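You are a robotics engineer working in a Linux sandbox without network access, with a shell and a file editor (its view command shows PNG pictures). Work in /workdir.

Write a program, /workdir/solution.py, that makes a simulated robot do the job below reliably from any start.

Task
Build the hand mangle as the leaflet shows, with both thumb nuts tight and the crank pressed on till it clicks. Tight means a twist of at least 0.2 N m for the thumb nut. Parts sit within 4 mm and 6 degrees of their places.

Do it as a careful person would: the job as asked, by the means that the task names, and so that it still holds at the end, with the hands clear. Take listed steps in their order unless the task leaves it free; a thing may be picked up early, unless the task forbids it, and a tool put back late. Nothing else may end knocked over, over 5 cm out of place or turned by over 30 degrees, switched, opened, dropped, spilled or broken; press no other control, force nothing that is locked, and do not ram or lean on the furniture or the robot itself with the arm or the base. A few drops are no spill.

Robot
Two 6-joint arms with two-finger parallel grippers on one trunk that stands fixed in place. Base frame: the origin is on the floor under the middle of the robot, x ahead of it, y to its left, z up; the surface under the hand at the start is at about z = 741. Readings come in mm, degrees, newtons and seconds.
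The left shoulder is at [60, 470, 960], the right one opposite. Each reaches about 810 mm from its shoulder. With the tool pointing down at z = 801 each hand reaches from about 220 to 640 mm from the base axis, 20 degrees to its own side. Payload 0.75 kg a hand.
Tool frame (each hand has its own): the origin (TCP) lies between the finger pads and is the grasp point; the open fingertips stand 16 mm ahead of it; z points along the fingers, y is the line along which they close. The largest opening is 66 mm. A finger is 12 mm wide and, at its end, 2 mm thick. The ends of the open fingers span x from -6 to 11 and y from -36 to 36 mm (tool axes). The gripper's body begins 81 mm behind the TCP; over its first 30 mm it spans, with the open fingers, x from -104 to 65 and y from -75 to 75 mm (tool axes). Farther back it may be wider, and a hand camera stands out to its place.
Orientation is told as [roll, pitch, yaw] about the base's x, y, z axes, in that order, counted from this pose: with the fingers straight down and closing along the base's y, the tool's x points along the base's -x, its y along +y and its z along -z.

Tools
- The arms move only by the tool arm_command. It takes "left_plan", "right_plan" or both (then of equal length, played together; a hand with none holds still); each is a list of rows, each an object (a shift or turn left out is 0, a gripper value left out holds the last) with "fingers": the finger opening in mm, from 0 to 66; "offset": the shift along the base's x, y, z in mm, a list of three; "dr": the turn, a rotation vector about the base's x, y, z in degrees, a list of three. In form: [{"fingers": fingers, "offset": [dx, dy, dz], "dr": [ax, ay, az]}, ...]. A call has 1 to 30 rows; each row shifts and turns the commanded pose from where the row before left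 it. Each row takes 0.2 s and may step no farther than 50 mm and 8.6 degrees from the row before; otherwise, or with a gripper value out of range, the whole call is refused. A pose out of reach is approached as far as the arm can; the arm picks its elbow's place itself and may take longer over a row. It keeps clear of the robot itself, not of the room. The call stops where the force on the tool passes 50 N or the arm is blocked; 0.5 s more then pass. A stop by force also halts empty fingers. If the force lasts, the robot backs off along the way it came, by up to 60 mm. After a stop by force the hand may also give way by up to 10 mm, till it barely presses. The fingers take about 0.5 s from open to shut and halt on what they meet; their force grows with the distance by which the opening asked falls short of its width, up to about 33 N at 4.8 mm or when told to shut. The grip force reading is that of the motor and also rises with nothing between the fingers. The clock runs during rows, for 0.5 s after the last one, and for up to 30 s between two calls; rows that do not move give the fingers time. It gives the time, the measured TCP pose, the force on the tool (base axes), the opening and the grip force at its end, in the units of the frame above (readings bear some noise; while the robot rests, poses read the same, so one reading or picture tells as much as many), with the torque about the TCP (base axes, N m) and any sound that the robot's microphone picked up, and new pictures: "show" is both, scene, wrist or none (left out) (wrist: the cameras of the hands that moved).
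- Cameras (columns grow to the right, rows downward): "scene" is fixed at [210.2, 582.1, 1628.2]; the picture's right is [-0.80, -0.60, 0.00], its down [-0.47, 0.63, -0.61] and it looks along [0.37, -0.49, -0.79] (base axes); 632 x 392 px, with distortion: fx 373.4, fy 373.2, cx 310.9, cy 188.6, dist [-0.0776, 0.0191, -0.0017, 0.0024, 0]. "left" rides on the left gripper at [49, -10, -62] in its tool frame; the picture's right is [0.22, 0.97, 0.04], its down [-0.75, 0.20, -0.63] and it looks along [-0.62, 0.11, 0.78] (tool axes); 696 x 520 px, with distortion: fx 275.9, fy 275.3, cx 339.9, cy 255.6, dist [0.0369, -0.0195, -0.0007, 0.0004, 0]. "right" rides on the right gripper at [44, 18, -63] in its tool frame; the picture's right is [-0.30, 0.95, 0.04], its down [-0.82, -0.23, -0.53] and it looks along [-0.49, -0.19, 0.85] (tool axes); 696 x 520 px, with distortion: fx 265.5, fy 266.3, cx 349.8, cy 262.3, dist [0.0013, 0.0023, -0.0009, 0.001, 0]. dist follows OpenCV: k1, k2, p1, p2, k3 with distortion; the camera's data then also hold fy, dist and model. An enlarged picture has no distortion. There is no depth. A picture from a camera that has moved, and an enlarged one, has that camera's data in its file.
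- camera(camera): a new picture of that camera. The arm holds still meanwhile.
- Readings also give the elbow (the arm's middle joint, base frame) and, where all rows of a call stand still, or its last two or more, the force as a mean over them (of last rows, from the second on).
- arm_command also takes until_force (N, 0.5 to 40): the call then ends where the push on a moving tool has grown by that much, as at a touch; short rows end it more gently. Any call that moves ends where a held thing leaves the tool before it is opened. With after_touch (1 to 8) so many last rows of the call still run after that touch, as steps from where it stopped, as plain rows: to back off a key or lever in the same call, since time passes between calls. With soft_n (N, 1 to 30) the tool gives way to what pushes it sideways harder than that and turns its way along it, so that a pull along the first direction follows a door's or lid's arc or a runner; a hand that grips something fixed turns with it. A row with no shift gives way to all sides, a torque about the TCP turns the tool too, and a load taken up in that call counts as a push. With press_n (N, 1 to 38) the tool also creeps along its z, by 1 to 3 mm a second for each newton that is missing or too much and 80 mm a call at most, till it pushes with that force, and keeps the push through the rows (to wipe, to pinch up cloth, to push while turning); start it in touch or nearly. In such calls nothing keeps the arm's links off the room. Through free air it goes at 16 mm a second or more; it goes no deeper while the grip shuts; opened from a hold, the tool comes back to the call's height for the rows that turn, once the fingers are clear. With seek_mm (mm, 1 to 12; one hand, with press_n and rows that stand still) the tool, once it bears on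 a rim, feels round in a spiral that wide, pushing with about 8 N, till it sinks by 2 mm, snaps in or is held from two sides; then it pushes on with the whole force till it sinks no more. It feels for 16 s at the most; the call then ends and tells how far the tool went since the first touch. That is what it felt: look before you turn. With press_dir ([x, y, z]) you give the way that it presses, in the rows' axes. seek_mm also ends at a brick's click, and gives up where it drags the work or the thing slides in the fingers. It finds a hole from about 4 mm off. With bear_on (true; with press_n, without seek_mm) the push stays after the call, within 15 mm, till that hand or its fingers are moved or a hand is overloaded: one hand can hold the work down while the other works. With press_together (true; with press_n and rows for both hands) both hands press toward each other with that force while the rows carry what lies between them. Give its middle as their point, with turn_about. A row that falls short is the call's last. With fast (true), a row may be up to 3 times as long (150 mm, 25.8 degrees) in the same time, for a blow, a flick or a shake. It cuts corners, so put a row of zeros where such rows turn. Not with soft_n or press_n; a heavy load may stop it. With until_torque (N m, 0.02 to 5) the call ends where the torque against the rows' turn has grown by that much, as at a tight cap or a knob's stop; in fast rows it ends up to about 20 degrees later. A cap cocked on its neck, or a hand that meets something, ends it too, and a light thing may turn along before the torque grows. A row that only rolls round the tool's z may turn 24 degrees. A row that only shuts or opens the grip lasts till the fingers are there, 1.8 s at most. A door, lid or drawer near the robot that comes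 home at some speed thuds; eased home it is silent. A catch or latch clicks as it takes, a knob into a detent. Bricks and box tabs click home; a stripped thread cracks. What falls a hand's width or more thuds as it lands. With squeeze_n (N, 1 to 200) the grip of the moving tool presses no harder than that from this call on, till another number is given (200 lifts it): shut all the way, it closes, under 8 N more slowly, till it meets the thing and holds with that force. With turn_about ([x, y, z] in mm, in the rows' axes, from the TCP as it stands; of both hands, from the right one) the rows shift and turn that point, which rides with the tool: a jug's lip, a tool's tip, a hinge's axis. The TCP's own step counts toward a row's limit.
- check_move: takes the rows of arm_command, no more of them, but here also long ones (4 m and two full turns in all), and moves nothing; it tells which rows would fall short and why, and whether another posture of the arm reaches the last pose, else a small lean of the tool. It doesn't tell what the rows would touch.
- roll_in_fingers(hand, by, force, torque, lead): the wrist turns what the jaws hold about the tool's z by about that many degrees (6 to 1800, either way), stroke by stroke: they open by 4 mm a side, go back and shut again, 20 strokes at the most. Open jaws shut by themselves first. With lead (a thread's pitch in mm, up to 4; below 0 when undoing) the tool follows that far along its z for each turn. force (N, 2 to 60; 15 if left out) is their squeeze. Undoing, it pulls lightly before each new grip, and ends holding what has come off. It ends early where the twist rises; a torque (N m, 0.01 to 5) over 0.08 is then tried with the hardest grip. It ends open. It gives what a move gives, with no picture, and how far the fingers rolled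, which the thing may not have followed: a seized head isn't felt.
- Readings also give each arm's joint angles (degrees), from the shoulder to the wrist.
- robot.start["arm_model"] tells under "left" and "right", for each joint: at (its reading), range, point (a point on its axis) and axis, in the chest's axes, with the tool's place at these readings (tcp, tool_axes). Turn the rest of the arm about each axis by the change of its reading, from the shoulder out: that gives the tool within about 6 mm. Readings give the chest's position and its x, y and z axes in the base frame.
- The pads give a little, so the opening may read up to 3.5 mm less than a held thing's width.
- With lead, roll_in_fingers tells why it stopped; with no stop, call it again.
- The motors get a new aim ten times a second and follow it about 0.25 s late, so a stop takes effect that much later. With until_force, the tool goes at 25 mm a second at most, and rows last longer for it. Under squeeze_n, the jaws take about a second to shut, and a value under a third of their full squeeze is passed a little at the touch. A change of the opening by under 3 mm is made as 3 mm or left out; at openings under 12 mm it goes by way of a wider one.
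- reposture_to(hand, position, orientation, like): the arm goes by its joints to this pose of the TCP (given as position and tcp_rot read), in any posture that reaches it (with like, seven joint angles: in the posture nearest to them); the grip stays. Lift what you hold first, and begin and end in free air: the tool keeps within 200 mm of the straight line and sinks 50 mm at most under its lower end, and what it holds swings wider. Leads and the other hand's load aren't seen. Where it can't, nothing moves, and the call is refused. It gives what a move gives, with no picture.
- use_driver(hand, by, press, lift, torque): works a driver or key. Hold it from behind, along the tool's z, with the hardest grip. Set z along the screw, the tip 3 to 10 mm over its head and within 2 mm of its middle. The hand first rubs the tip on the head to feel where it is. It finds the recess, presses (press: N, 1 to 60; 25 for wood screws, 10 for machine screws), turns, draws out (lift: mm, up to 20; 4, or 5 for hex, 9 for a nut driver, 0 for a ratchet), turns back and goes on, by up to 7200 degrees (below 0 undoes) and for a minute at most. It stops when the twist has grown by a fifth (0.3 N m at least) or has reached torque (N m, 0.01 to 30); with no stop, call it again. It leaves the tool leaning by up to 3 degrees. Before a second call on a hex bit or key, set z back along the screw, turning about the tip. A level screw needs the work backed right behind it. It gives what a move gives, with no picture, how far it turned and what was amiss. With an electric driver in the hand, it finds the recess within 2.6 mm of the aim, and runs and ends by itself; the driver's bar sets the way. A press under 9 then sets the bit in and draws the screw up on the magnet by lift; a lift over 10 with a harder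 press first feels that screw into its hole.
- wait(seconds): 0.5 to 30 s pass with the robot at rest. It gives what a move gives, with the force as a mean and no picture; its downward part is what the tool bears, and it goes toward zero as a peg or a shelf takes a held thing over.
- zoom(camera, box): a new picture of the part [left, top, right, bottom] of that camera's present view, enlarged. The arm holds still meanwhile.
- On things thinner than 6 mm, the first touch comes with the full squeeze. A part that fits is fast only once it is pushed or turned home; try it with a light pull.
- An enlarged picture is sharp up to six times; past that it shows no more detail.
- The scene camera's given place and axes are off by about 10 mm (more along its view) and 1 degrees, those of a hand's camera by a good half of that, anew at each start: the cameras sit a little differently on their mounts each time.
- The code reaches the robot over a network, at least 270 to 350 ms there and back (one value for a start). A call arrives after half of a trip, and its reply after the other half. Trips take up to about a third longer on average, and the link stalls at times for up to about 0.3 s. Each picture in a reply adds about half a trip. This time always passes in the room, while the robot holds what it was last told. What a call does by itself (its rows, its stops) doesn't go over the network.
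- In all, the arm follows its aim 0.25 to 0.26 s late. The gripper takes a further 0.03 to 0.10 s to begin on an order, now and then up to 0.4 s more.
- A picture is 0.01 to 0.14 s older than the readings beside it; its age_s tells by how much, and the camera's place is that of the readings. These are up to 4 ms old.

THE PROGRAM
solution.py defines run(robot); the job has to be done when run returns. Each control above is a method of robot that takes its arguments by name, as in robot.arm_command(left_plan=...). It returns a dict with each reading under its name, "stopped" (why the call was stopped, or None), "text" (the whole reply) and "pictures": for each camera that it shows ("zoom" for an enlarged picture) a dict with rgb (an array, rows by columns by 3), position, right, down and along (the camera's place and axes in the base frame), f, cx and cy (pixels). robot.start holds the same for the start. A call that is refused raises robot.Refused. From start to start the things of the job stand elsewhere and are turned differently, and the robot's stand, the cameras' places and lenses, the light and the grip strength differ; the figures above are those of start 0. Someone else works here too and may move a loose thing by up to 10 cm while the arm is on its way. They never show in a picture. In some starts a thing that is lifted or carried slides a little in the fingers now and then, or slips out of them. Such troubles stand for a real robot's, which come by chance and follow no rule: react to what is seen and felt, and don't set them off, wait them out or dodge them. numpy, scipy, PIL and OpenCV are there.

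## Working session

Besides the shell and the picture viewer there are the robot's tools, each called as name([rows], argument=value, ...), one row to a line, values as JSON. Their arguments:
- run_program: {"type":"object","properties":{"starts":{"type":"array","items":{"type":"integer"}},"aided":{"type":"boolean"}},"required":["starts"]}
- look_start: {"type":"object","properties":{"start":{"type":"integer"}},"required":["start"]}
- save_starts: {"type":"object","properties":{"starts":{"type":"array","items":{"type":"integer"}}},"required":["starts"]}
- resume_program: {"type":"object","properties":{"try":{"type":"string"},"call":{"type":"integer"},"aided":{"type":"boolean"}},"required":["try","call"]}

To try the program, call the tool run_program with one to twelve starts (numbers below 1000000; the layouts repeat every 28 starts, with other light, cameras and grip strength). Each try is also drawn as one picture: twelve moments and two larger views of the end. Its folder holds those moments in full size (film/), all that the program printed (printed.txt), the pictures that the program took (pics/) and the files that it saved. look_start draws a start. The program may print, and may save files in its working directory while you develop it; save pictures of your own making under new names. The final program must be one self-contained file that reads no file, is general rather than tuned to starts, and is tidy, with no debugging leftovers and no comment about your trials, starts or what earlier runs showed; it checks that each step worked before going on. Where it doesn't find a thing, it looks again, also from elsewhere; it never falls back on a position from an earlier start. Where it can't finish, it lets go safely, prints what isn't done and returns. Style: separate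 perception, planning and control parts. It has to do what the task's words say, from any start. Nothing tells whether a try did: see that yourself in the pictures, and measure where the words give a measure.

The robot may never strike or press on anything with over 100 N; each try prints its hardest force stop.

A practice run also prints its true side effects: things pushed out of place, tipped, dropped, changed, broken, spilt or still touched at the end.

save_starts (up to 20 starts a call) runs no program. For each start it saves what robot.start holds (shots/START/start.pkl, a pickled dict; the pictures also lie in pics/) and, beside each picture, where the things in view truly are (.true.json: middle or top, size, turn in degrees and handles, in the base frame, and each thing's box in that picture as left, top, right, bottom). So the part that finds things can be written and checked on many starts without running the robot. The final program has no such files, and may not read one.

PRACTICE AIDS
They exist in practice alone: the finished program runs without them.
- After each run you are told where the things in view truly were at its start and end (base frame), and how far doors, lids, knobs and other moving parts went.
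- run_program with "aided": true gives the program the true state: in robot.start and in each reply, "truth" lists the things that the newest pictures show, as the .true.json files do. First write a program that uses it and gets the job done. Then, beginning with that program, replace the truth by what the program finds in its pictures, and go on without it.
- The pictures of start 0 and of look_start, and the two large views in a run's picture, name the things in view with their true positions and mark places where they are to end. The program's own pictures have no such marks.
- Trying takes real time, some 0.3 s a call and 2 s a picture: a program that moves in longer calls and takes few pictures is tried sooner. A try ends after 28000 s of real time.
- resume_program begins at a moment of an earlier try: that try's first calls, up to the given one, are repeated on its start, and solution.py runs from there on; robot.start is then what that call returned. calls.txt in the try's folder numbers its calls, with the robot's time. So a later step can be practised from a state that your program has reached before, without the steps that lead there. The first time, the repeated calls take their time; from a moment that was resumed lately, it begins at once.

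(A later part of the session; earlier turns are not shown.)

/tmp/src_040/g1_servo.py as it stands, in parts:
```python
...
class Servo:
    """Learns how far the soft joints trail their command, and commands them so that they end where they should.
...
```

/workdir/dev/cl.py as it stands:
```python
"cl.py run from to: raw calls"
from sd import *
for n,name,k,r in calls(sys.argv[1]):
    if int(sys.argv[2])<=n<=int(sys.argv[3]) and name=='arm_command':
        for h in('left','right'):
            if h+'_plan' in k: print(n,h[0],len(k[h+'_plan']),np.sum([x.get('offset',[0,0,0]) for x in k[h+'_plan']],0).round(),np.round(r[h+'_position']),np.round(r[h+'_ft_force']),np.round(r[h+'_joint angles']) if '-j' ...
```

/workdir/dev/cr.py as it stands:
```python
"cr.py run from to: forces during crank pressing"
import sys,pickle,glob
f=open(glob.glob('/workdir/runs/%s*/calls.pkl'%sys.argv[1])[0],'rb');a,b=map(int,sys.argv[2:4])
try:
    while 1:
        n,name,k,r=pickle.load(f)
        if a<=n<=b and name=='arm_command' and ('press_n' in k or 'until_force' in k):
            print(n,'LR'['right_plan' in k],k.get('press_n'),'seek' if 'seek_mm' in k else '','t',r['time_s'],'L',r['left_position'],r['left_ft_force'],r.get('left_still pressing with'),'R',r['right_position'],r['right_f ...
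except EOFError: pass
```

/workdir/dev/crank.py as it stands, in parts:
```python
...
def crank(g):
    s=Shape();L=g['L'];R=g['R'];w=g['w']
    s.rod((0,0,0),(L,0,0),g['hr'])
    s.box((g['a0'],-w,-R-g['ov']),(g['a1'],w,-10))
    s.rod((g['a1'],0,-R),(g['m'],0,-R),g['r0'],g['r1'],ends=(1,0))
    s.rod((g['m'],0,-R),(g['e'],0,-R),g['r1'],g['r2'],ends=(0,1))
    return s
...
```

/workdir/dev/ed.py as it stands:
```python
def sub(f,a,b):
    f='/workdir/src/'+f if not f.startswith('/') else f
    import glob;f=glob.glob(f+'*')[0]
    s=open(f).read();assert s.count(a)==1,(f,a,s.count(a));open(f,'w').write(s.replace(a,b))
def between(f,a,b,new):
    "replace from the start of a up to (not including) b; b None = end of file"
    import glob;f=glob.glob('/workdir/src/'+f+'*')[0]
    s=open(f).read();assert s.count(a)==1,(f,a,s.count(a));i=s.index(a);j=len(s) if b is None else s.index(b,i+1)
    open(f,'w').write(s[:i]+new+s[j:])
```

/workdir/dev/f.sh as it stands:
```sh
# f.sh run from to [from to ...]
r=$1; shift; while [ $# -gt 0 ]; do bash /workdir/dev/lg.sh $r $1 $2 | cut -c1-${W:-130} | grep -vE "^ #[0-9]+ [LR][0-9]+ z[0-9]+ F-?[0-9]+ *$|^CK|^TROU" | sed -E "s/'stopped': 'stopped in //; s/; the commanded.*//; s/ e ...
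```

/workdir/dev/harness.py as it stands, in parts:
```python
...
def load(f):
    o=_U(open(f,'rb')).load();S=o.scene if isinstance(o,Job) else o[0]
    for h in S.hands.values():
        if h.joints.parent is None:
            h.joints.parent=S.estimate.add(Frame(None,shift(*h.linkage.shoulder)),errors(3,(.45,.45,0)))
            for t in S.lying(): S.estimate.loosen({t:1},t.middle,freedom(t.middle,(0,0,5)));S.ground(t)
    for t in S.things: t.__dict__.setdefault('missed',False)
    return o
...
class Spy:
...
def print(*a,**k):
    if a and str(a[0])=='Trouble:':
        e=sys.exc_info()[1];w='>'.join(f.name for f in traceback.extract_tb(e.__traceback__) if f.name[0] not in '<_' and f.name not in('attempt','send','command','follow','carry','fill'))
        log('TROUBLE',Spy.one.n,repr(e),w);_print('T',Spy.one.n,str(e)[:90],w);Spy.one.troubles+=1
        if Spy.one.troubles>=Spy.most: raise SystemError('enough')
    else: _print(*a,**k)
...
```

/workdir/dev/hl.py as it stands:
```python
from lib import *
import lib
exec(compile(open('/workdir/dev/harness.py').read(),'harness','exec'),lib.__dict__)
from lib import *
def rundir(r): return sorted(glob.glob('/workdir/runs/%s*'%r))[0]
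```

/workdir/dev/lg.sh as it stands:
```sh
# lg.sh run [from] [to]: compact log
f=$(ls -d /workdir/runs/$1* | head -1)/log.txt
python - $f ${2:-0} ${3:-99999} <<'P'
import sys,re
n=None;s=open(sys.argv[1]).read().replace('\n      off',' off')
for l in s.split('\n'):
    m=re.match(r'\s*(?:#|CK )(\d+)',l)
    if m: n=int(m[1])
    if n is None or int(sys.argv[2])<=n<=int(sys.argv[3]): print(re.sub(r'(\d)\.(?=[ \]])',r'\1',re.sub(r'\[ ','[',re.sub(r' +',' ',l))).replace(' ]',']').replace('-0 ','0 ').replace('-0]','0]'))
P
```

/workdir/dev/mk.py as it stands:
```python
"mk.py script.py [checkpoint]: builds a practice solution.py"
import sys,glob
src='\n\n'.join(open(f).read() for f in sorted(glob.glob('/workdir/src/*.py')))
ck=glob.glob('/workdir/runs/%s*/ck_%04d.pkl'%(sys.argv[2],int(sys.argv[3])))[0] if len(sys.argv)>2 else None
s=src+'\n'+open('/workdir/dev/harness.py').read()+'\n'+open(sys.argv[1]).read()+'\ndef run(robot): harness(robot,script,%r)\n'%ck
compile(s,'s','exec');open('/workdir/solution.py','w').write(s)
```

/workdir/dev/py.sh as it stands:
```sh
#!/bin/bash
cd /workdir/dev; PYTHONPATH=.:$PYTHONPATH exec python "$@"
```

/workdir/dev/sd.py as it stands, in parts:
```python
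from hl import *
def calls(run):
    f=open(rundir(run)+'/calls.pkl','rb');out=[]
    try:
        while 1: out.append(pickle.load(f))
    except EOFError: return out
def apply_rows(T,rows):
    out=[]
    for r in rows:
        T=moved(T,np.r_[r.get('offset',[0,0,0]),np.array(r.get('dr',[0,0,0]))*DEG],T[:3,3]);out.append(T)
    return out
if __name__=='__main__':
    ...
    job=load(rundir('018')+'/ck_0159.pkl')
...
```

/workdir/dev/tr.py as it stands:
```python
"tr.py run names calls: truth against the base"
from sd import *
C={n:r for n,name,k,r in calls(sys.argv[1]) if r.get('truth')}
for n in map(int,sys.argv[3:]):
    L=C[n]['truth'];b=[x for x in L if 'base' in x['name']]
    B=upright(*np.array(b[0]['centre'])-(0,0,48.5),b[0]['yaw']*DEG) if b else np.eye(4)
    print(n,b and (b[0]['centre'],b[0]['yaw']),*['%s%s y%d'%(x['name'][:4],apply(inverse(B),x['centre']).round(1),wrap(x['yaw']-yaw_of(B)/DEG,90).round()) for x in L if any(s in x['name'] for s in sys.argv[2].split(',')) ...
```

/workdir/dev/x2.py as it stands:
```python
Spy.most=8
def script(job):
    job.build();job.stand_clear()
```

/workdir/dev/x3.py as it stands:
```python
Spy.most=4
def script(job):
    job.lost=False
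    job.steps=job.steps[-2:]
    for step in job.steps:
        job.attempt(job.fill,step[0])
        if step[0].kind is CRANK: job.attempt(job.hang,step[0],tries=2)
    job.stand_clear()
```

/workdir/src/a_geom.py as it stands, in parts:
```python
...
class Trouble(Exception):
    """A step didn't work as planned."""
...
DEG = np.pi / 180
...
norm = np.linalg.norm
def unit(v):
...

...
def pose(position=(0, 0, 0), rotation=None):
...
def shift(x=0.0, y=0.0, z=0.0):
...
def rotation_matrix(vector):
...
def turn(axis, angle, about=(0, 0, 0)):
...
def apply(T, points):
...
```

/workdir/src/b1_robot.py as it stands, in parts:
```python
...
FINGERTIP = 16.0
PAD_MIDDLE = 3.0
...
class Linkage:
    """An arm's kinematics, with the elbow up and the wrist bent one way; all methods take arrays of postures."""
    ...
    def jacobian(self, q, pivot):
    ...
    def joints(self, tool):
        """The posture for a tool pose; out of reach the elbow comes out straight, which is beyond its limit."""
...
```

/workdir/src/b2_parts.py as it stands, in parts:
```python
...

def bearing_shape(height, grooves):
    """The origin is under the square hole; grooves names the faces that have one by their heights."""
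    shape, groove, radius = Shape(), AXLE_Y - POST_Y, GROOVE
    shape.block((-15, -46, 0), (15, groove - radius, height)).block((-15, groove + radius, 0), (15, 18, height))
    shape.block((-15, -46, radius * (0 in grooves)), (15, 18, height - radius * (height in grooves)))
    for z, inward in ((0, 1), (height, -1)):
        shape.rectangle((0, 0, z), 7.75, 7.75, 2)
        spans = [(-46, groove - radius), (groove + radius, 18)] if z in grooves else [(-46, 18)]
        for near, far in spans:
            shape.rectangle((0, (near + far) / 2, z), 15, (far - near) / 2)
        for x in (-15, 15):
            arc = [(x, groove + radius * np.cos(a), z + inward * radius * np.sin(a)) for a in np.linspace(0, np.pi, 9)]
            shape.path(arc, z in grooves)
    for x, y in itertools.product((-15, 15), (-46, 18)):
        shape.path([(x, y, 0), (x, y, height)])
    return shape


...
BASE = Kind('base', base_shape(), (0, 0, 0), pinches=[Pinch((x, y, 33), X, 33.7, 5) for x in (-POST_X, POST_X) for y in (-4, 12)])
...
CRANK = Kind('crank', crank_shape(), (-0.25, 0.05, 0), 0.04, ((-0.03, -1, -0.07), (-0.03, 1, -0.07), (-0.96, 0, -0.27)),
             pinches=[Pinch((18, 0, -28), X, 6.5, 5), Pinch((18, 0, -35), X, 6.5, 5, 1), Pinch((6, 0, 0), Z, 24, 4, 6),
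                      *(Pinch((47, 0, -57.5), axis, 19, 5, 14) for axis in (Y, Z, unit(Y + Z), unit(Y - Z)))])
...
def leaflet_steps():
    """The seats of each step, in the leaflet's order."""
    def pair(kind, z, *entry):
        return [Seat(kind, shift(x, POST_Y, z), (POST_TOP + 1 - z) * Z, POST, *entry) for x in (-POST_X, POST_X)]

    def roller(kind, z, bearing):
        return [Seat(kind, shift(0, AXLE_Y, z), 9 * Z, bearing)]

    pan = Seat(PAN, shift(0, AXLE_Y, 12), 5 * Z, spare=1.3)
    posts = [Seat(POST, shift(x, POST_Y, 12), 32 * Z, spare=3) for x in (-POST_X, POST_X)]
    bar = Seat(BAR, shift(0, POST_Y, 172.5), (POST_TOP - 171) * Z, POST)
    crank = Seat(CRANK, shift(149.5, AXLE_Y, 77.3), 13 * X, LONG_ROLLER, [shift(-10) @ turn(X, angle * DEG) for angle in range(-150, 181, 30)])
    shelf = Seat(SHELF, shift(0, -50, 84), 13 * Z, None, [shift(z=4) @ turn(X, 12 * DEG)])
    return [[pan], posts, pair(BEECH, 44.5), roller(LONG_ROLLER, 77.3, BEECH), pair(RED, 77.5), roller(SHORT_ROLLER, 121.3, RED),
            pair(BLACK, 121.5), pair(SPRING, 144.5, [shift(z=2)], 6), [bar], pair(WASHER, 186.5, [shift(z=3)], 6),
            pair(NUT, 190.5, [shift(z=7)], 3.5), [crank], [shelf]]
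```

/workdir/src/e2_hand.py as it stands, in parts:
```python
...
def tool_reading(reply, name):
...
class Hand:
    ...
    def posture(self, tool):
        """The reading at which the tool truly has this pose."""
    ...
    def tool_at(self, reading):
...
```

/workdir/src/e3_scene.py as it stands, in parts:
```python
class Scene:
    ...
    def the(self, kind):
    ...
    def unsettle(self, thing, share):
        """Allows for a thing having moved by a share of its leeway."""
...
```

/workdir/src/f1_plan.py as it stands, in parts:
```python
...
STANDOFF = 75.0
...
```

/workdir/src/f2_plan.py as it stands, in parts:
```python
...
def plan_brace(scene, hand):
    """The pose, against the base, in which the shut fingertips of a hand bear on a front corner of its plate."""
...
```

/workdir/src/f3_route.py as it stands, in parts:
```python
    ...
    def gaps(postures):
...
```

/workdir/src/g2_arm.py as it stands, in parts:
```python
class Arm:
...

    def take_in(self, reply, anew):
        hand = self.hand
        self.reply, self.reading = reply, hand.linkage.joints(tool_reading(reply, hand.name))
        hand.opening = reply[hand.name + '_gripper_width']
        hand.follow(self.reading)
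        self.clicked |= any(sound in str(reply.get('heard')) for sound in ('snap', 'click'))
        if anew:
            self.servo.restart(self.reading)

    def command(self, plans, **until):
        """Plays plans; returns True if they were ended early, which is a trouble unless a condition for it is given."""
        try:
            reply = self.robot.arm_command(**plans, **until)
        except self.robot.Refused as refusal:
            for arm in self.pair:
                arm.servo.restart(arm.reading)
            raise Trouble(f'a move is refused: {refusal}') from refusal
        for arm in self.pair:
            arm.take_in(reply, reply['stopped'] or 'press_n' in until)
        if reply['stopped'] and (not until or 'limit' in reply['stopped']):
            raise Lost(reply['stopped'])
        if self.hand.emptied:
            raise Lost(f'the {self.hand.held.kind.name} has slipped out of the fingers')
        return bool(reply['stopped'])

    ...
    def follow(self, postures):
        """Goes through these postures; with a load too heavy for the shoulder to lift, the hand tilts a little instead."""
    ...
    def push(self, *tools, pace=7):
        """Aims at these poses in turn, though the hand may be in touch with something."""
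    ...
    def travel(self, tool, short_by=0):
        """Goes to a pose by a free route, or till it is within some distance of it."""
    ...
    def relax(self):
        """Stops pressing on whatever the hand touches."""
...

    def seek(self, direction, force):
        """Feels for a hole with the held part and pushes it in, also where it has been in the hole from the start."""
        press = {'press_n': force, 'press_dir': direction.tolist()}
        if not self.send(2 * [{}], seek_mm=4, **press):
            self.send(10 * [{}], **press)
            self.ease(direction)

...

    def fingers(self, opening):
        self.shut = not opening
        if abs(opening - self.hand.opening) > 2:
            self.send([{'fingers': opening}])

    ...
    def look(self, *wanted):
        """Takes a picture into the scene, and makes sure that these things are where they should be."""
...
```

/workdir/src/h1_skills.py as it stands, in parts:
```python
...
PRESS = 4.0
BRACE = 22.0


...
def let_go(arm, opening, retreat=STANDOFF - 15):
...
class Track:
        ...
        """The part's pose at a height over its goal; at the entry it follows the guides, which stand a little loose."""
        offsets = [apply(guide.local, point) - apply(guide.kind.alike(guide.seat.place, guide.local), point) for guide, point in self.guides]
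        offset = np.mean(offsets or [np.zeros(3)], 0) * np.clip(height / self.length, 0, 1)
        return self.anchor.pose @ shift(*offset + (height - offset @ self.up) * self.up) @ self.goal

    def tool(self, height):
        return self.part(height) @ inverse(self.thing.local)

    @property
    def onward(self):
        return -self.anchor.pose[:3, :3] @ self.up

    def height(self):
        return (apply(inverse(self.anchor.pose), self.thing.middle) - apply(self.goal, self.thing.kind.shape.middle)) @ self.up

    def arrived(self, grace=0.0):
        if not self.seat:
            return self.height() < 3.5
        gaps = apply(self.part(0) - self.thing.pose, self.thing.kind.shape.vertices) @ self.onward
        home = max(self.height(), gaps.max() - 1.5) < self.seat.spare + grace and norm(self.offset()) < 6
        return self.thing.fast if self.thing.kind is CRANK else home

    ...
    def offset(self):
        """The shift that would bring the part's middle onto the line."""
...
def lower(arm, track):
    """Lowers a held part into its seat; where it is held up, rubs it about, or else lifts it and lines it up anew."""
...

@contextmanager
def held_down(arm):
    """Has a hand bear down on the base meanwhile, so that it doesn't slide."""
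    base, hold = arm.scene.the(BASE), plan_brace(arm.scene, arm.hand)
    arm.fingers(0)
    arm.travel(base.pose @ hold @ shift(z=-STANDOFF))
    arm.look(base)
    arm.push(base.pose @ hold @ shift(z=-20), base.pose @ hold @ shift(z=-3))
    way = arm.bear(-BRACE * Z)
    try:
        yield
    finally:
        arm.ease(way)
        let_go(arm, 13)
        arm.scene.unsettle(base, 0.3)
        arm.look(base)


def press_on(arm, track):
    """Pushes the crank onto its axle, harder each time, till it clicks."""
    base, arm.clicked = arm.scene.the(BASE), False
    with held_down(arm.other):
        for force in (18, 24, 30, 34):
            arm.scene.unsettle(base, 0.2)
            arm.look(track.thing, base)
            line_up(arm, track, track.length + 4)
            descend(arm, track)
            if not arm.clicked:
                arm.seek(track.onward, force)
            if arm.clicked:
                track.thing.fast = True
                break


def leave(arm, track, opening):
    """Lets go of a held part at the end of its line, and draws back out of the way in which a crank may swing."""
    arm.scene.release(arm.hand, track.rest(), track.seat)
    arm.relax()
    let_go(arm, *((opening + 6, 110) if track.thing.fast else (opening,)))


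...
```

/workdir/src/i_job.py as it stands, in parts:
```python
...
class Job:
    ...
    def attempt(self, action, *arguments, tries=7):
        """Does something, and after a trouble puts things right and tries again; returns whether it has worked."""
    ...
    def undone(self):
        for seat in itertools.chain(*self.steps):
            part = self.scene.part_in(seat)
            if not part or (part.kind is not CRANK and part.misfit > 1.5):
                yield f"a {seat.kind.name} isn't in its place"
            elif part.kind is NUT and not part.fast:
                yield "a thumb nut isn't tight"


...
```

View /workdir/m.png

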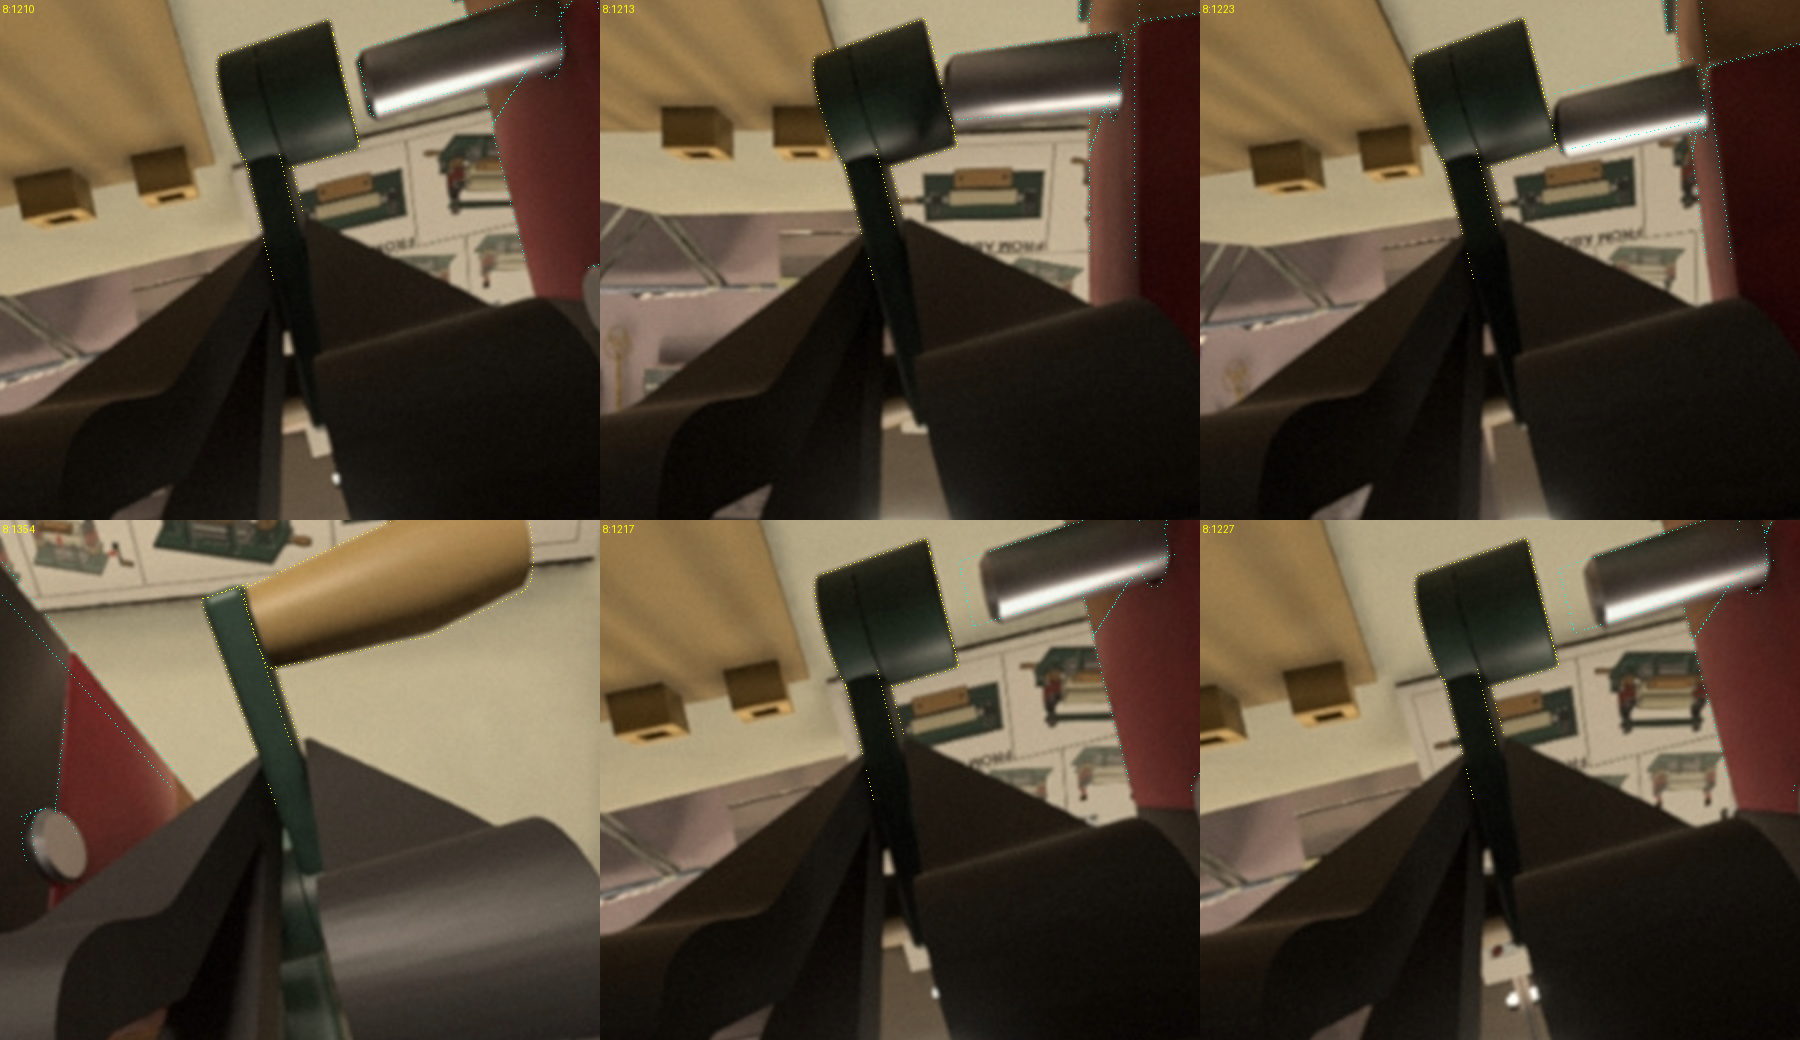

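```bash
cd /workdir/dev; cat > /tmp/q.py <<'EOF'
from hl import *
import glob
def calls(r):
    f=open('/workdir/runs/%s/calls.pkl'%r,'rb')
    try:
        while 1: yield pickle.load(f)
    except EOFError: pass
for run in ('042_start8','042_start3','042_start6'):
  for h,sy in (('left',470),('right',-470)):
    L=Linkage((60,sy,960));prev=None;A=[];B=[]
    for n,name,k,r in calls(run):
        if name!='arm_command': continue
        T=tool_reading(r,h);q=L.joints(T);J=L.jacobian(q,T[:3,3])
        tau=-(np.array(r[h+'_ft_force'])@J[:3]/1000+np.array(r[h+'_torque'])@J[3:])
        rows=k.get(h+'_plan')
        if prev and rows and not r['stopped'] and len(k)==1:
            C=prev[0].copy()
            for x in rows:
                C[:3,3]+=x.get('offset',0);C[:3,:3]=rotation_matrix(np.array(x.get('dr',(0,0,0)))*DEG)@C[:3,:3]
            if 2<norm((C-prev[0])[:3,3])<25 and norm(q-prev[1])<5*DEG:
                A.append(tau-prev[2]);B.append((L.joints(C)-q)/DEG)
        prev=(T,q,tau)
    A=np.array(A);B=np.array(B)
    print(run,h,len(A),((A*B).sum(0)/(A*A).sum(0)).round(2).tolist(),((B*B).sum(0)/(A*B).sum(0)).round(2).tolist())
EOF
./py.sh /tmp/q.py; for s in 3 4 6; do python cr.py 042_start$s 0 2000 | cut -c1-200; done
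```

```text
042_start8 left 90 [0.07, 0.1, 0.11, 0.66, 0.07, 2.75] [0.93, 0.54, 0.74, 1.51, 1.01, 15.76]
042_start8 right 136 [0.1, 0.16, 0.17, 0.32, 0.04, 3.38] [1.48, 0.43, 0.34, 2.9, 2.5, 8.34]
042_start3 left 39 [-0.06, 0.23, 0.06, 0.75, 0.12, 1.1] [-0.73, 0.49, 0.62, 6.0, 0.76, 38.32]
042_start3 right 82 [0.05, 0.16, 0.15, 0.4, -0.02, 4.1] [0.92, 0.83, 0.41, 1.62, -5.17, 14.33]
042_start6 left 49 [0.02, 0.17, 0.16, 0.47, -0.0, 2.51] [2.8, 0.86, 0.25, 2.39, -10.28, 28.42]
042_start6 right 73 [0.09, 0.21, 0.2, 0.23, -0.02, 3.75] [1.09, 0.76, 0.41, 3.3, -2.61, 11.85]
900 L 18.544100091935043  t 1691.1 L [379.3, 95.1, 759.3] [-7.1, 4.6, 26.2] 18.5 R [417.5, -228.9, 838.3] [0.7, 0.3, 2.3] None None 
908 R 12 seek t 1703.9 L [379.3, 95.1, 759.3] [-4.8, 3.3, 25.9] 18.5 R [421.9, -195.1, 838.2] [-2.1, -0.2, 0.1] [0.5, 9.0, -0.1] None  it sank and bears again, or is held fro
916 R 16 seek t 1720.9 L [379.4, 95.1, 759.3] [-5.8, 3.8, 25.4] 18.5 R [425.5, -191.3, 837.1] [-1.6, -3.0, 1.9] [5.4, 3.8, -0.6] snap  it sank and bears again, or is held fro
1104 L 18.500266407440144  t 2112.2 L [369.9, 93.5, 763.4] [-6.1, 3.4, 25.9] 18.5 R [403.3, -219.7, 850.8] [-3.7, -3.1, 2.3] None None 
1112 R 12 seek t 2128.0 L [369.9, 93.4, 763.3] [-5.7, 4.1, 27.7] 18.5 R [408.2, -184.2, 849.7] [-0.9, -0.5, -1.5] [1.2, 3.6, 0.3] snap  it sank and bears again, or is held fro
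951 L 18.41786800938985  t 1924.2 L [415.0, 156.0, 772.0] [-15.4, 14.6, 37.3] 18.4 R [423.8, -156.8, 843.2] [-2.6, -4.8, 2.4] None None 
958 R 12 seek t 1947.9 L [415.2, 156.0, 772.0] [-14.0, 13.4, 35.9] 18.4 R [434.7, -137.1, 842.9] [-0.4, -1.9, -1.4] [5.0, 3.9, 0.2] None  it sank and bears again, or is held fro
965 R 16 seek t 1973.6 L [415.7, 155.9, 772.1] [-11.7, 10.0, 35.3] 18.4 R [429.1, -135.6, 840.3] [-0.9, -14.4, 0.3] [-1.7, 2.6, -2.1] None 
```

```bash
cd /workdir/dev; cat > /tmp/e4.py <<'EOF'
from ed import *
between('g2','    def seek(self','    def bear','''    def beyond(self, tool, force, point):
        """The pose to aim at, so that the soft joints keep the tool in this one while it presses with a force at a point."""
        q = self.hand.posture(tool)
        return self.hand.tool_at(q + Servo.GIVE * (force @ self.hand.linkage.jacobian(q, point)[:3]) / 1000)

''')
sub('g2','''    def take_in(self''','''    @property
    def force(self):
        """The force with which the tool presses."""
        return -np.array(self.reply[self.hand.name + '_ft_force'])

    def take_in(self''')
sub('b2','[shift(-10) @ turn(X, angle * DEG) for angle in range(-150, 181, 30)])','[turn(X, angle * DEG) for angle in range(-150, 181, 30)], 5)')
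sub('h1','''        home = max(self.height(), gaps.max() - 1.5) < self.seat.spare + grace and norm(self.offset()) < 6
        return self.thing.fast if self.thing.kind is CRANK else home''','''        return self.thing.fast or (max(self.height(), gaps.max() - 1.5) < self.seat.spare + grace and norm(self.offset()) < 6)''')
between('h1','def press_on','def leave','''def press_on(arm, track):
    """Slips the crank onto its axle, and pushes harder and harder till it clicks."""
    crank, arm.clicked = track.thing, False
    with held_down(arm.other):
        arm.scene.unsettle(arm.scene.the(BASE), 0.2)
        arm.look(crank, arm.scene.the(BASE))
        lower(arm, track)
        for force in range(5, 70, 4):
            if arm.clicked or arm.force @ track.onward > 35 or not track.arrived(2):
                break
            arm.push(arm.beyond(track.tool(-PRESS), force * track.onward, crank.pose[:3, 3]), pace=4)
        crank.fast = arm.clicked
        arm.relax()
    if not crank.fast:
        raise Trouble("the crank doesn't click")


''')
EOF
./py.sh /tmp/e4.py; cat > x5.py <<'EOF'
Spy.most=1
def script(job):
    job.lost=False
    job.attempt(job.fill,job.steps[-2][0])
EOF
python mk.py x5.py 042_start8 1187
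```

```text
(no output)
```

resume_program(try="042_start8", call=1187, aided=true)

```text
start 8: the program ran to its end; ended at 2165 s after 42 calls; force stops 0; side effects: none; picture: runs/048_start8/film.png
truly, at the start (base frame, mm): mangle base middle [482.0, -149.0, 779.0], turned -108.0 degrees; drip pan middle [589.0, 72.0, 747.0], turned 170.0 degrees; feed shelf middle [396.0, 74.0, 744.0], turned -45.0 degrees; top bar middle [517.0, 152.0, 744.0], turned 173.0 degrees; long axle roller middle [557.0, 296.0, 759.0], turned 80.0 degrees; short axle roller middle [543.0, 222.0, 759.0], turned 80.0 degrees; square post middle [552.0, -390.0, 834.0], turned 70.0 degrees; beech bearing middle [455.0, -344.0, 753.0], turned 96.0 degrees; red bearing middle [434.0, -420.0, 759.0], turned -112.0 degrees; black bearing middle [214.0, -464.0, 748.0], turned 158.0 degrees; pressure spring middle [348.0, -483.0, 751.0], turned -5.0 degrees; thick washer middle [314.0, -442.0, 747.0], turned -116.0 degrees; square post middle [529.0, -451.0, 834.0], turned 70.0 degrees; beech bearing middle [522.0, -612.0, 751.0], turned 132.0 degrees; red bearing middle [606.0, -148.0, 753.0], turned -36.0 degrees; black bearing middle [322.0, -609.0, 742.0], turned 159.0 degrees
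truly, at the end (base frame, mm): mangle base middle [374.0, -91.0, 779.0], turned -94.0 degrees; drip pan middle [380.0, -93.0, 753.0], turned 85.0 degrees; feed shelf middle [498.0, 399.0, 738.0], turned -15.0 degrees; top bar middle [408.0, -92.0, 911.0], turned 86.0 degrees; long axle roller middle [379.0, -102.0, 809.0], turned 176.0 degrees; short axle roller middle [380.0, -89.0, 853.0], turned -4.0 degrees; square post middle [416.0, 24.0, 841.0], turned -96.0 degrees; beech bearing middle [402.0, 25.0, 792.0], turned -98.0 degrees; red bearing middle [385.0, -208.0, 831.0], turned -95.0 degrees; black bearing middle [402.0, 25.0, 865.0], turned -97.0 degrees; pressure spring middle [400.0, -209.0, 890.0], turned 56.0 degrees; square post middle [399.0, -209.0, 841.0], turned 175.0 degrees; beech bearing middle [385.0, -208.0, 792.0], turned -95.0 degrees; red bearing middle [402.0, 26.0, 831.0], turned -97.0 degrees; black bearing middle [386.0, -207.0, 865.0], turned -98.0 degrees; pressure spring middle [415.0, 23.0, 890.0], turned -17.0 degrees
["a feed shelf isn't in its place"]
calls 1229 time 2164.7 cpu 9 MB 130
```

```bash
cd /workdir/dev; W=125 bash f.sh 048_start8 1208 1242; python cl.py 048_start8 1209 1226 | cut -c1-120
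```

```text
 #1208 L20 z757 F24 {'press_n': 18.48963133932695, 'press_dir': [-0.25875978089586055, 0.4761383202791001, -0.840437788151225
 #1209 base 85/61 | crank* 73>79/263 d0.4,1.3 | red 97/94 | beech 90/40 | black 90/100
 #1210 R6 z826 F1 offR -0.1,-1.7,-1.4
 #1211 crank* 74>78/263 d0.4,1.1 | red 95/100 | beech 87/42 | black 91/92 | spring 81/34
 miss 1.6 h 5.7 -0.5,0.1,-0.7 r1.0
 #1212 R5 z828 F2 offR -1.2,-0.4,1.1
 #1213 crank* 74>78/264 d0.3,0.8 | red 95/97 | beech 84/40 | black 93/104 | spring 85/48
 miss 2.8 h 4.5 -1.6,0.4,1.9 r0.8
 #1214 R5 z828 F1 offR 0.0,0.2,2.0
 #1215 crank* 74>78/264 | red 94/92 | beech 84/37 | black 94/100 | spring 77/52
 miss 2.6 h 4.0 -0.4,0.1,2.4
 #1216 R2 z825 F2 off -0.6,0.0,-1.4
 #1217 R2 z825 F0 off -0.8,-4.7,-1.2
 #1218 crank* 75>79/263 | red 89/85 | beech 71/33 | black 85/125 d1.0,0.6 | spring 78/66
 arrived True h 0.7 [0.7 -0.8 -0.7 -0.7 -0.3 -0.4]
 arrived True h 0.7 [0.7 -0.8 -0.7 -0.7 -0.3 -0.4]
 #1219 R5 z825 F5 off 5.6,-18.9,-5.1 r3.3
 arrived True h -3.0 [-3 0.6 -1.6 -0.2 0 -0.3]
 #1220 R4 z825 F-8 {'heard': 'snap'} off 10.8,-30.9,-7.7 r5.0
 #1222 L10 z757 F3 {'until_force': 0.5} {'stopped': "stopped in row 1 (left hand): the force on the tool changed by as much a
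 #1223 L1 z761 F2 w12.8 
 #1224 L6 z812 F-4 off 1.3,1.0,2.5
 #1225 base 63>64/379 | long 56/119 | short 89/63 | pan 80/141
 arrived True h -4.5 [-4.5 -0.5 -1.1 0.1 0.2 -0.6]
 #1227 R1 z825 F0 w18.5 
 #1228 R10 z914 F-3 off 0.2,2.2,3.4
 #1229 base 62/166 | crank 73>77/213 d4.6,1.5 | short 58/268 d1.1,0.3 | bar 70/360 d1.8,1.3 | red 67/113 | black 59/176 | was
 seated [-2.9 1.1 1.2 119.8 1.7 -0.9]


1210 r 6 [-1. 13.  3.] [ 383. -278.  826.] [-3. -3.  1.]  
1212 r 5 [0. 2. 1.] [ 382. -276.  828.] [-3. -3.  2.]  
1214 r 5 [ 1.  0. -1.] [ 384. -276.  828.] [-4. -5.  1.]  
1216 r 2 [ 0. 11. -2.] [ 384. -265.  825.] [-4. -4.  2.]  
1217 r 2 [ 0. 10.  0.] [ 384. -259.  825.] [-4. -6.  0.]  
1219 r 5 [-5. 20.  3.] [ 386. -256.  825.] [ -8. -14.   5.]  
1220 r 4 [-3. 17. 13.] [ 386. -253.  825.] [ -0. -14.  -8.]  
1221 r 1 [  6. -40. -21.] [ 386. -254.  825.] [ 1. -1.  4.]  
1222 l 10 [ -4.   7. -13.] [341.  38. 757.] [-2.  3.  3.]  
1223 l 1 [0 0 0] [343.  34. 761.] [ 2. -4.  2.]  
1224 l 6 [-25.  19.  61.] [320.  56. 812.] [ 3. -7. -4.]  
1226 r 1 [-0. -0. -0.] [ 386. -254.  825.] [-1. -0. -0.]  
```

```bash
cd /workdir/dev; cat > x5.py <<'EOF'
Spy.most=1
def script(job):
    job.lost=False
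    job.steps[-2][0].entries=job.steps[-2][0].entries[-1:]
    job.attempt(job.fill,job.steps[-2][0])
EOF
python mk.py x5.py 042_start8 1187
```

```text
(no output)
```

resume_program(try="042_start8", call=1187, aided=true)

```text
start 8: the program ran to its end; ended at 2169 s after 44 calls; force stops 0; side effects: none; picture: runs/049_start8/film.png
truly, at the start (base frame, mm): mangle base middle [482.0, -149.0, 779.0], turned -108.0 degrees; drip pan middle [589.0, 72.0, 747.0], turned 170.0 degrees; feed shelf middle [396.0, 74.0, 744.0], turned -45.0 degrees; top bar middle [517.0, 152.0, 744.0], turned 173.0 degrees; long axle roller middle [557.0, 296.0, 759.0], turned 80.0 degrees; short axle roller middle [543.0, 222.0, 759.0], turned 80.0 degrees; square post middle [552.0, -390.0, 834.0], turned 70.0 degrees; beech bearing middle [455.0, -344.0, 753.0], turned 96.0 degrees; red bearing middle [434.0, -420.0, 759.0], turned -112.0 degrees; black bearing middle [214.0, -464.0, 748.0], turned 158.0 degrees; pressure spring middle [348.0, -483.0, 751.0], turned -5.0 degrees; thick washer middle [314.0, -442.0, 747.0], turned -116.0 degrees; square post middle [529.0, -451.0, 834.0], turned 70.0 degrees; beech bearing middle [522.0, -612.0, 751.0], turned 132.0 degrees; red bearing middle [606.0, -148.0, 753.0], turned -36.0 degrees; black bearing middle [322.0, -609.0, 742.0], turned 159.0 degrees
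truly, at the end (base frame, mm): mangle base middle [376.0, -92.0, 779.0], turned -94.0 degrees; drip pan middle [381.0, -94.0, 753.0], turned 86.0 degrees; feed shelf middle [498.0, 399.0, 738.0], turned -15.0 degrees; top bar middle [409.0, -94.0, 911.0], turned 86.0 degrees; long axle roller middle [379.0, -103.0, 808.0], turned 176.0 degrees; short axle roller middle [381.0, -92.0, 853.0], turned -4.0 degrees; square post middle [417.0, 23.0, 841.0], turned -95.0 degrees; beech bearing middle [403.0, 25.0, 792.0], turned -96.0 degrees; red bearing middle [386.0, -210.0, 831.0], turned -95.0 degrees; black bearing middle [403.0, 24.0, 865.0], turned -95.0 degrees; pressure spring middle [401.0, -211.0, 890.0], turned 59.0 degrees; square post middle [401.0, -211.0, 841.0], turned 176.0 degrees; beech bearing middle [386.0, -210.0, 792.0], turned -95.0 degrees; red bearing middle [403.0, 25.0, 831.0], turned -96.0 degrees; black bearing middle [387.0, -210.0, 865.0], turned -95.0 degrees; pressure spring middle [417.0, 23.0, 890.0], turned -15.0 degrees
["a long axle roller isn't in its place", "a feed shelf isn't in its place"]
calls 1231 time 2168.4 cpu 9 MB 129
```

```bash
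cd /workdir/dev; W=95 bash f.sh 049_start8 1208 1290
```

```text
 #1208 base 76>77/92 d1.2,0.0 | crank* 82/167 | long 83/92 d0.8,0.4 | short 72/36 | bar 63/22 |
 #1209 R6 z844 F1 offR 1.8,1.3,-0.8
 #1210 base 82/108 | crank* 85/167 | long 74/129 d2.0,0.2 | short 64/40 | bar 90/31 d0.8,0.2 | 
 miss 1.0 h 2.5 0.6,-0.2,-0.3
 #1211 R3 z847 F-8 off 2.7,-8.4,-0.8 r0.8
 #1212 base 80/107 | crank* 77/168 | long 67/138 d1.4,0.1 | short 63/104 | bar 73/61 d0.9,0.5 |
 arrived False h 12.6 [12.7 7 -1.9 -0.3 -0.7 -0.5]
 #1213 R14 z848 F-6 off -1.3,-1.7,2.2
 #1214 base 76/109 | crank* 77>79/154 | long 62/141 d0.9,0.2 | short 55/134 | bar 75/75 | red 6
 arrived False h 10.4 [10.4 4.7 -1.3 0 0 0.3]
 #1215 R2 z849 F-8 off 0.2,-8.2,-0.2 r0.9
 #1216 base 79/117 | crank* 82/158 | long 53/177 | short 44/190 | bar 80/79 | red 62/251 | beec
 arrived False h 7.6 [7.6 0.2 0.6 -0.5 -0.8 -0.7]
 #1217 R14 z848 F-7 off -0.8,-0.3,0.6
 #1218 base 78/118 | crank* 84/156 | long 49/188 | short 49/193 | bar 75/87 | red 66/242 | beec
 arrived True h 3.7 [3.7 1.8 -0.5 0.3 0.1 0.3]
 #1219 R2 z849 F0 off -0.6,-5.0,-0.1
 #1220 base 76/128 | crank* 84/157 | long 43/197 | short 50/206 | bar 80/85 | red 68/233 | beec
 arrived True h 1.0 [1 -0.1 0.2 0.2 -0.1 -0.4]
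 arrived True h 1.0 [1 -0.1 0.2 0.2 -0.1 -0.4]
 #1221 R6 z850 F-6 off 4.9,-19.6,-4.1 r3.1
 arrived True h -3.7 [-3.7 0.5 0.4 0 -0.2 0.8]
 #1222 R5 z850 F-7 {'heard': 'snap'} off 10.0,-33.3,-7.5 r5.4
 #1224 L10 z757 F1 {'until_force': 0.5} {'stopped': "stopped in row 2 (left hand): the force on
 #1225 L1 z761 F2 w12.8 
 #1226 L6 z813 F-5 off 1.3,0.6,3.1
 #1227 base 63/393 d1.7,0.7 | long 61/183 d0.9,0.2 | short 89/65 | pan 73/239 d3.1,1.
 arrived True h -4.4 [-4.3 -3 -0.2 0.2 0 0.8]
 #1229 R1 z849 F-1 w18.7 
 #1230 R10 z916 F-3 off 1.1,2.7,3.4 r0.8
 #1231 base 58/213 d1.6,0.2 | crank 79>81/207 d4.4,2.8 | red 74/139 | black 82/85
 seated [-3.4 -1.7 1 177.5 -1.6 0.5]
```

```bash
cd /workdir/dev; cat > /tmp/e5.py <<'EOF'
from ed import *
between('g2','    def beyond(self','    def fingers','''    def press(self, tool, point, way, force):
        """Presses one way with a point of the tool, harder and harder, up to a force or a click.

        Each soft joint is aimed as far beyond the tool's pose as its share of the load asks, so that the tool doesn't twist.
        """
        q = self.hand.posture(tool)
        give = Servo.GIVE * (way @ self.hand.linkage.jacobian(q, point)[:3]) / 1000
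        for load in np.arange(4, force, 3):
            if self.clicked or -way @ self.reply[self.hand.name + '_ft_force'] > force:
                break
            self.follow(np.linspace(self.servo.aim, q + load * give, 5)[1:])

''')
sub('g2','''    @property
    def force(self):
        """The force with which the tool presses."""
        return -np.array(self.reply[self.hand.name + '_ft_force'])

''','')
sub('g2','''reply['stopped'] or 'press_n' in until)''','''reply['stopped'])''')
sub('g2','''        self.clicked |= any(sound in str(reply.get('heard')) for sound in ('snap', 'click'))
        if anew:
''','''        if reply['stopped']:
''')
sub('g2','take_in(self, reply, anew)','take_in(self, reply)')
sub('g2','''arm.take_in(reply, reply['stopped'])
''','''arm.take_in(reply)
        self.clicked |= any(sound in str(reply.get('heard')) for sound in ('snap', 'click'))
''')
sub('g2','''        self.shut = not opening
''','''        self.shut, self.clicked = not opening, False
''')
between('h1','@contextmanager\ndef held_down','def leave','''@contextmanager
def held_down(arm):
    """Has a hand bear on the base meanwhile, down and against the push on the crank, so that it doesn't slide."""
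    base, hold = arm.scene.the(BASE), plan_brace(arm.scene, arm.hand)
    arm.fingers(0)
    arm.travel(base.pose @ hold @ shift(z=-STANDOFF))
    arm.look(base)
    tool = base.pose @ hold
    try:
        arm.push(tool @ shift(z=-20), tool)
        arm.press(tool, apply(tool, (PAD_MIDDLE, 0, FINGERTIP)), unit(0.3 * base.pose[:3, 0] - Z), BRACE)
        arm.scene.unsettle(base, 0.2)
        yield
    finally:
        arm.relax()
        let_go(arm, 13)
        arm.scene.unsettle(base, 0.3)
        arm.look(base)


def press_on(arm, track):
    """Slips the crank onto its axle and pushes till it clicks; then draws the roller back to the middle of its end play."""
    crank = track.thing
    with held_down(arm.other):
        arm.look(crank, arm.scene.the(BASE))
        lower(arm, track)
        if track.arrived(2):
            arm.press(track.tool(-PRESS), crank.pose[:3, 3], track.onward, SNAP)
        arm.relax()
        if not arm.clicked:
            raise Trouble("the crank doesn't click on")
        crank.fast, pushed = True, track.height()
        for lead in range(3, 24, 2):
            if track.height() < pushed + 2.5:
                arm.push(track.tool(pushed + lead))
        arm.relax()


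''')
sub('h1','BRACE = 22.0\n','BRACE = 24.0\nSNAP = 36.0\n')
sub('i_job','part.misfit > 1.5','part.misfit > 2')
EOF
./py.sh /tmp/e5.py; python mk.py x3.py 042_start8 1187
```

```text
(no output)
```

resume_program(try="042_start8", call=1187, aided=true)

```text
start 8: the program ran to its end; ended at 2225 s after 79 calls; force stops 0; side effects: none; picture: runs/050_start8/film.png
truly, at the start (base frame, mm): mangle base middle [482.0, -149.0, 779.0], turned -108.0 degrees; drip pan middle [589.0, 72.0, 747.0], turned 170.0 degrees; feed shelf middle [396.0, 74.0, 744.0], turned -45.0 degrees; top bar middle [517.0, 152.0, 744.0], turned 173.0 degrees; long axle roller middle [557.0, 296.0, 759.0], turned 80.0 degrees; short axle roller middle [543.0, 222.0, 759.0], turned 80.0 degrees; square post middle [552.0, -390.0, 834.0], turned 70.0 degrees; beech bearing middle [455.0, -344.0, 753.0], turned 96.0 degrees; red bearing middle [434.0, -420.0, 759.0], turned -112.0 degrees; black bearing middle [214.0, -464.0, 748.0], turned 158.0 degrees; pressure spring middle [348.0, -483.0, 751.0], turned -5.0 degrees; thick washer middle [314.0, -442.0, 747.0], turned -116.0 degrees; square post middle [529.0, -451.0, 834.0], turned 70.0 degrees; beech bearing middle [522.0, -612.0, 751.0], turned 132.0 degrees; red bearing middle [606.0, -148.0, 753.0], turned -36.0 degrees; black bearing middle [322.0, -609.0, 742.0], turned 159.0 degrees
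truly, at the end (base frame, mm): mangle base middle [374.0, -91.0, 779.0], turned -94.0 degrees; drip pan middle [380.0, -93.0, 753.0], turned 86.0 degrees; feed shelf middle [324.0, -87.0, 822.0], turned 86.0 degrees; top bar middle [408.0, -93.0, 911.0], turned 86.0 degrees; long axle roller middle [378.0, -106.0, 808.0], turned 176.0 degrees; short axle roller middle [380.0, -91.0, 853.0], turned -4.0 degrees; square post middle [416.0, 23.0, 841.0], turned -96.0 degrees; beech bearing middle [402.0, 25.0, 792.0], turned -98.0 degrees; red bearing middle [384.0, -210.0, 831.0], turned -94.0 degrees; black bearing middle [403.0, 24.0, 865.0], turned -96.0 degrees; pressure spring middle [399.0, -211.0, 890.0], turned 58.0 degrees; square post middle [398.0, -210.0, 841.0], turned 176.0 degrees; beech bearing middle [384.0, -210.0, 792.0], turned -94.0 degrees; red bearing middle [403.0, 25.0, 831.0], turned -96.0 degrees; black bearing middle [384.0, -210.0, 865.0], turned -95.0 degrees; pressure spring middle [416.0, 23.0, 890.0], turned -16.0 degrees
[]
calls 1266 time 2225.0 cpu 15 MB 142
```

```bash
cd /workdir/dev; python cl.py 050_start8 1205 1240 | cut -c1-120; grep -E "SWING|arrived|seated" ../runs/050_start8/log.txt; python tr.py 050_start8 long 1210 1225 1230 1235 1240
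```

```text
1205 l 14 [  40. -449. -275.] [312.  54. 820.] [-3.  4.  2.]  
1207 l 11 [ 29. -18. -64.] [342.  37. 760.] [-4.  6.  3.]  
1208 l 4 [-10.   6. -13.] [343.  37. 758.] [-1.  5. 12.]  
1209 l 4 [-5.  1. -6.] [343.  37. 757.] [ 2.  2. 17.]  
1210 l 4 [-5.  1. -6.] [343.  37. 757.] [ 2.  2. 19.]  
1211 l 4 [-5.  2. -6.] [343.  37. 757.] [ 0.  5. 27.]  
1213 r 6 [ 1. 14.  1.] [ 383. -276.  825.] [-3. -4.  2.]  
1215 r 5 [0. 0. 1.] [ 384. -277.  824.] [-3. -4.  2.]  
1217 r 5 [-0.  0.  2.] [ 384. -276.  826.] [-3. -4.  1.]  
1219 r 2 [ 0. 11.  1.] [ 384. -269.  825.] [-6. -8.  0.]  
1220 r 2 [0. 9. 0.] [ 384. -258.  826.] [-4. -6. -0.]  
1221 r 1 [ 0.  1. -0.] [ 384. -258.  826.] [-3. -6.  0.]  
1223 r 4 [-4. 17.  3.] [ 386. -255.  826.] [ -5. -11.   2.]  
1224 r 4 [-2. 13. 12.] [ 386. -254.  826.] [  1. -10.  -8.]  
1225 r 4 [-4. 11.  3.] [ 387. -252.  826.] [  0. -14.  -9.]  
1226 r 1 [  9. -43. -20.] [ 386. -254.  825.] [-1.  0. -0.]  
1227 r 1 [-1. -1.  9.] [ 384. -255.  825.] [ 7.  6. -9.]  
1228 r 1 [ 1. -2. -0.] [ 383. -255.  825.] [ 5.  7. -9.]  
1229 r 1 [-0. -2. -0.] [ 383. -257.  826.] [ 4.  8. -8.]  
1230 r 1 [-3.  4. -1.] [ 382. -258.  826.] [ 6.  6. -7.]  
1231 l 2 [ 29. -14.  47.] [347.  34. 762.] [ 1. -2. -4.]  
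1232 l 1 [0 0 0] [347.  34. 761.] [ 0. -1. -4.]  
1233 l 6 [-26.  21.  48.] [325.  51. 814.] [ 4. -8. -6.]  
1235 r 1 [-1.  0.  0.] [ 381. -258.  826.] [  5.   5. -10.]  
1236 r 1 [0 0 0] [ 381. -258.  825.] [-1. -1. -0.]  
1237 r 10 [-69.  -0.  83.] [ 315. -256.  913.] [ 3.  4. -3.]  
1239 r 24 [ -37. -245.  188.] [ 277. -500. 1100.] [ 0.  1. -4.]  
1240 l 1 [0 0 0] [325.  52. 813.] [ 5. -7. -4.]  
      arrived True h -0.4 [-0.4 -1.3 -0.3 -0.5  0.1 -0.5]
      arrived True h -0.4 [-0.4 -1.3 -0.3 -0.5  0.1 -0.5]
      arrived True h -0.7 [-0.8 -5.2 -0.8 -0.2  0.8 -0.6]
   seated [-1.1  1.3 -2.5  3.1 -0.3  0.4]
      arrived True h -0.6 [ 0.3  1.2 -0.6 -0.1  0.2  0. ]
      arrived True h -0.6 [ 0.3  1.2 -0.6 -0.1  0.2  0. ]
   seated [ 0.2  0.1 -1.2 -0.1  0.8  0.3]
1210 ([374.0, -91.0, 779.0], -94.0) long[14.6  6.  77.5] y0
1225 ([374.0, -91.0, 779.0], -94.0) long[ 9.6  5.7 78.5] y0
1230 ([374.0, -91.0, 779.0], -94.0) long[14.8  4.  78.5] y-1
1235 ([374.0, -91.0, 779.0], -94.0) long[14.8  4.  78.5] y-1
1240 ([374.0, -91.0, 779.0], -94.0) long[14.7  5.  77.5] y0
```

```bash
cd /workdir/dev; python mk.py x2.py; rm -rf ../runs/04[3-9]_start*/pics ../runs/0[0-3]*_start*/pics
```

```text
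(no output)
```

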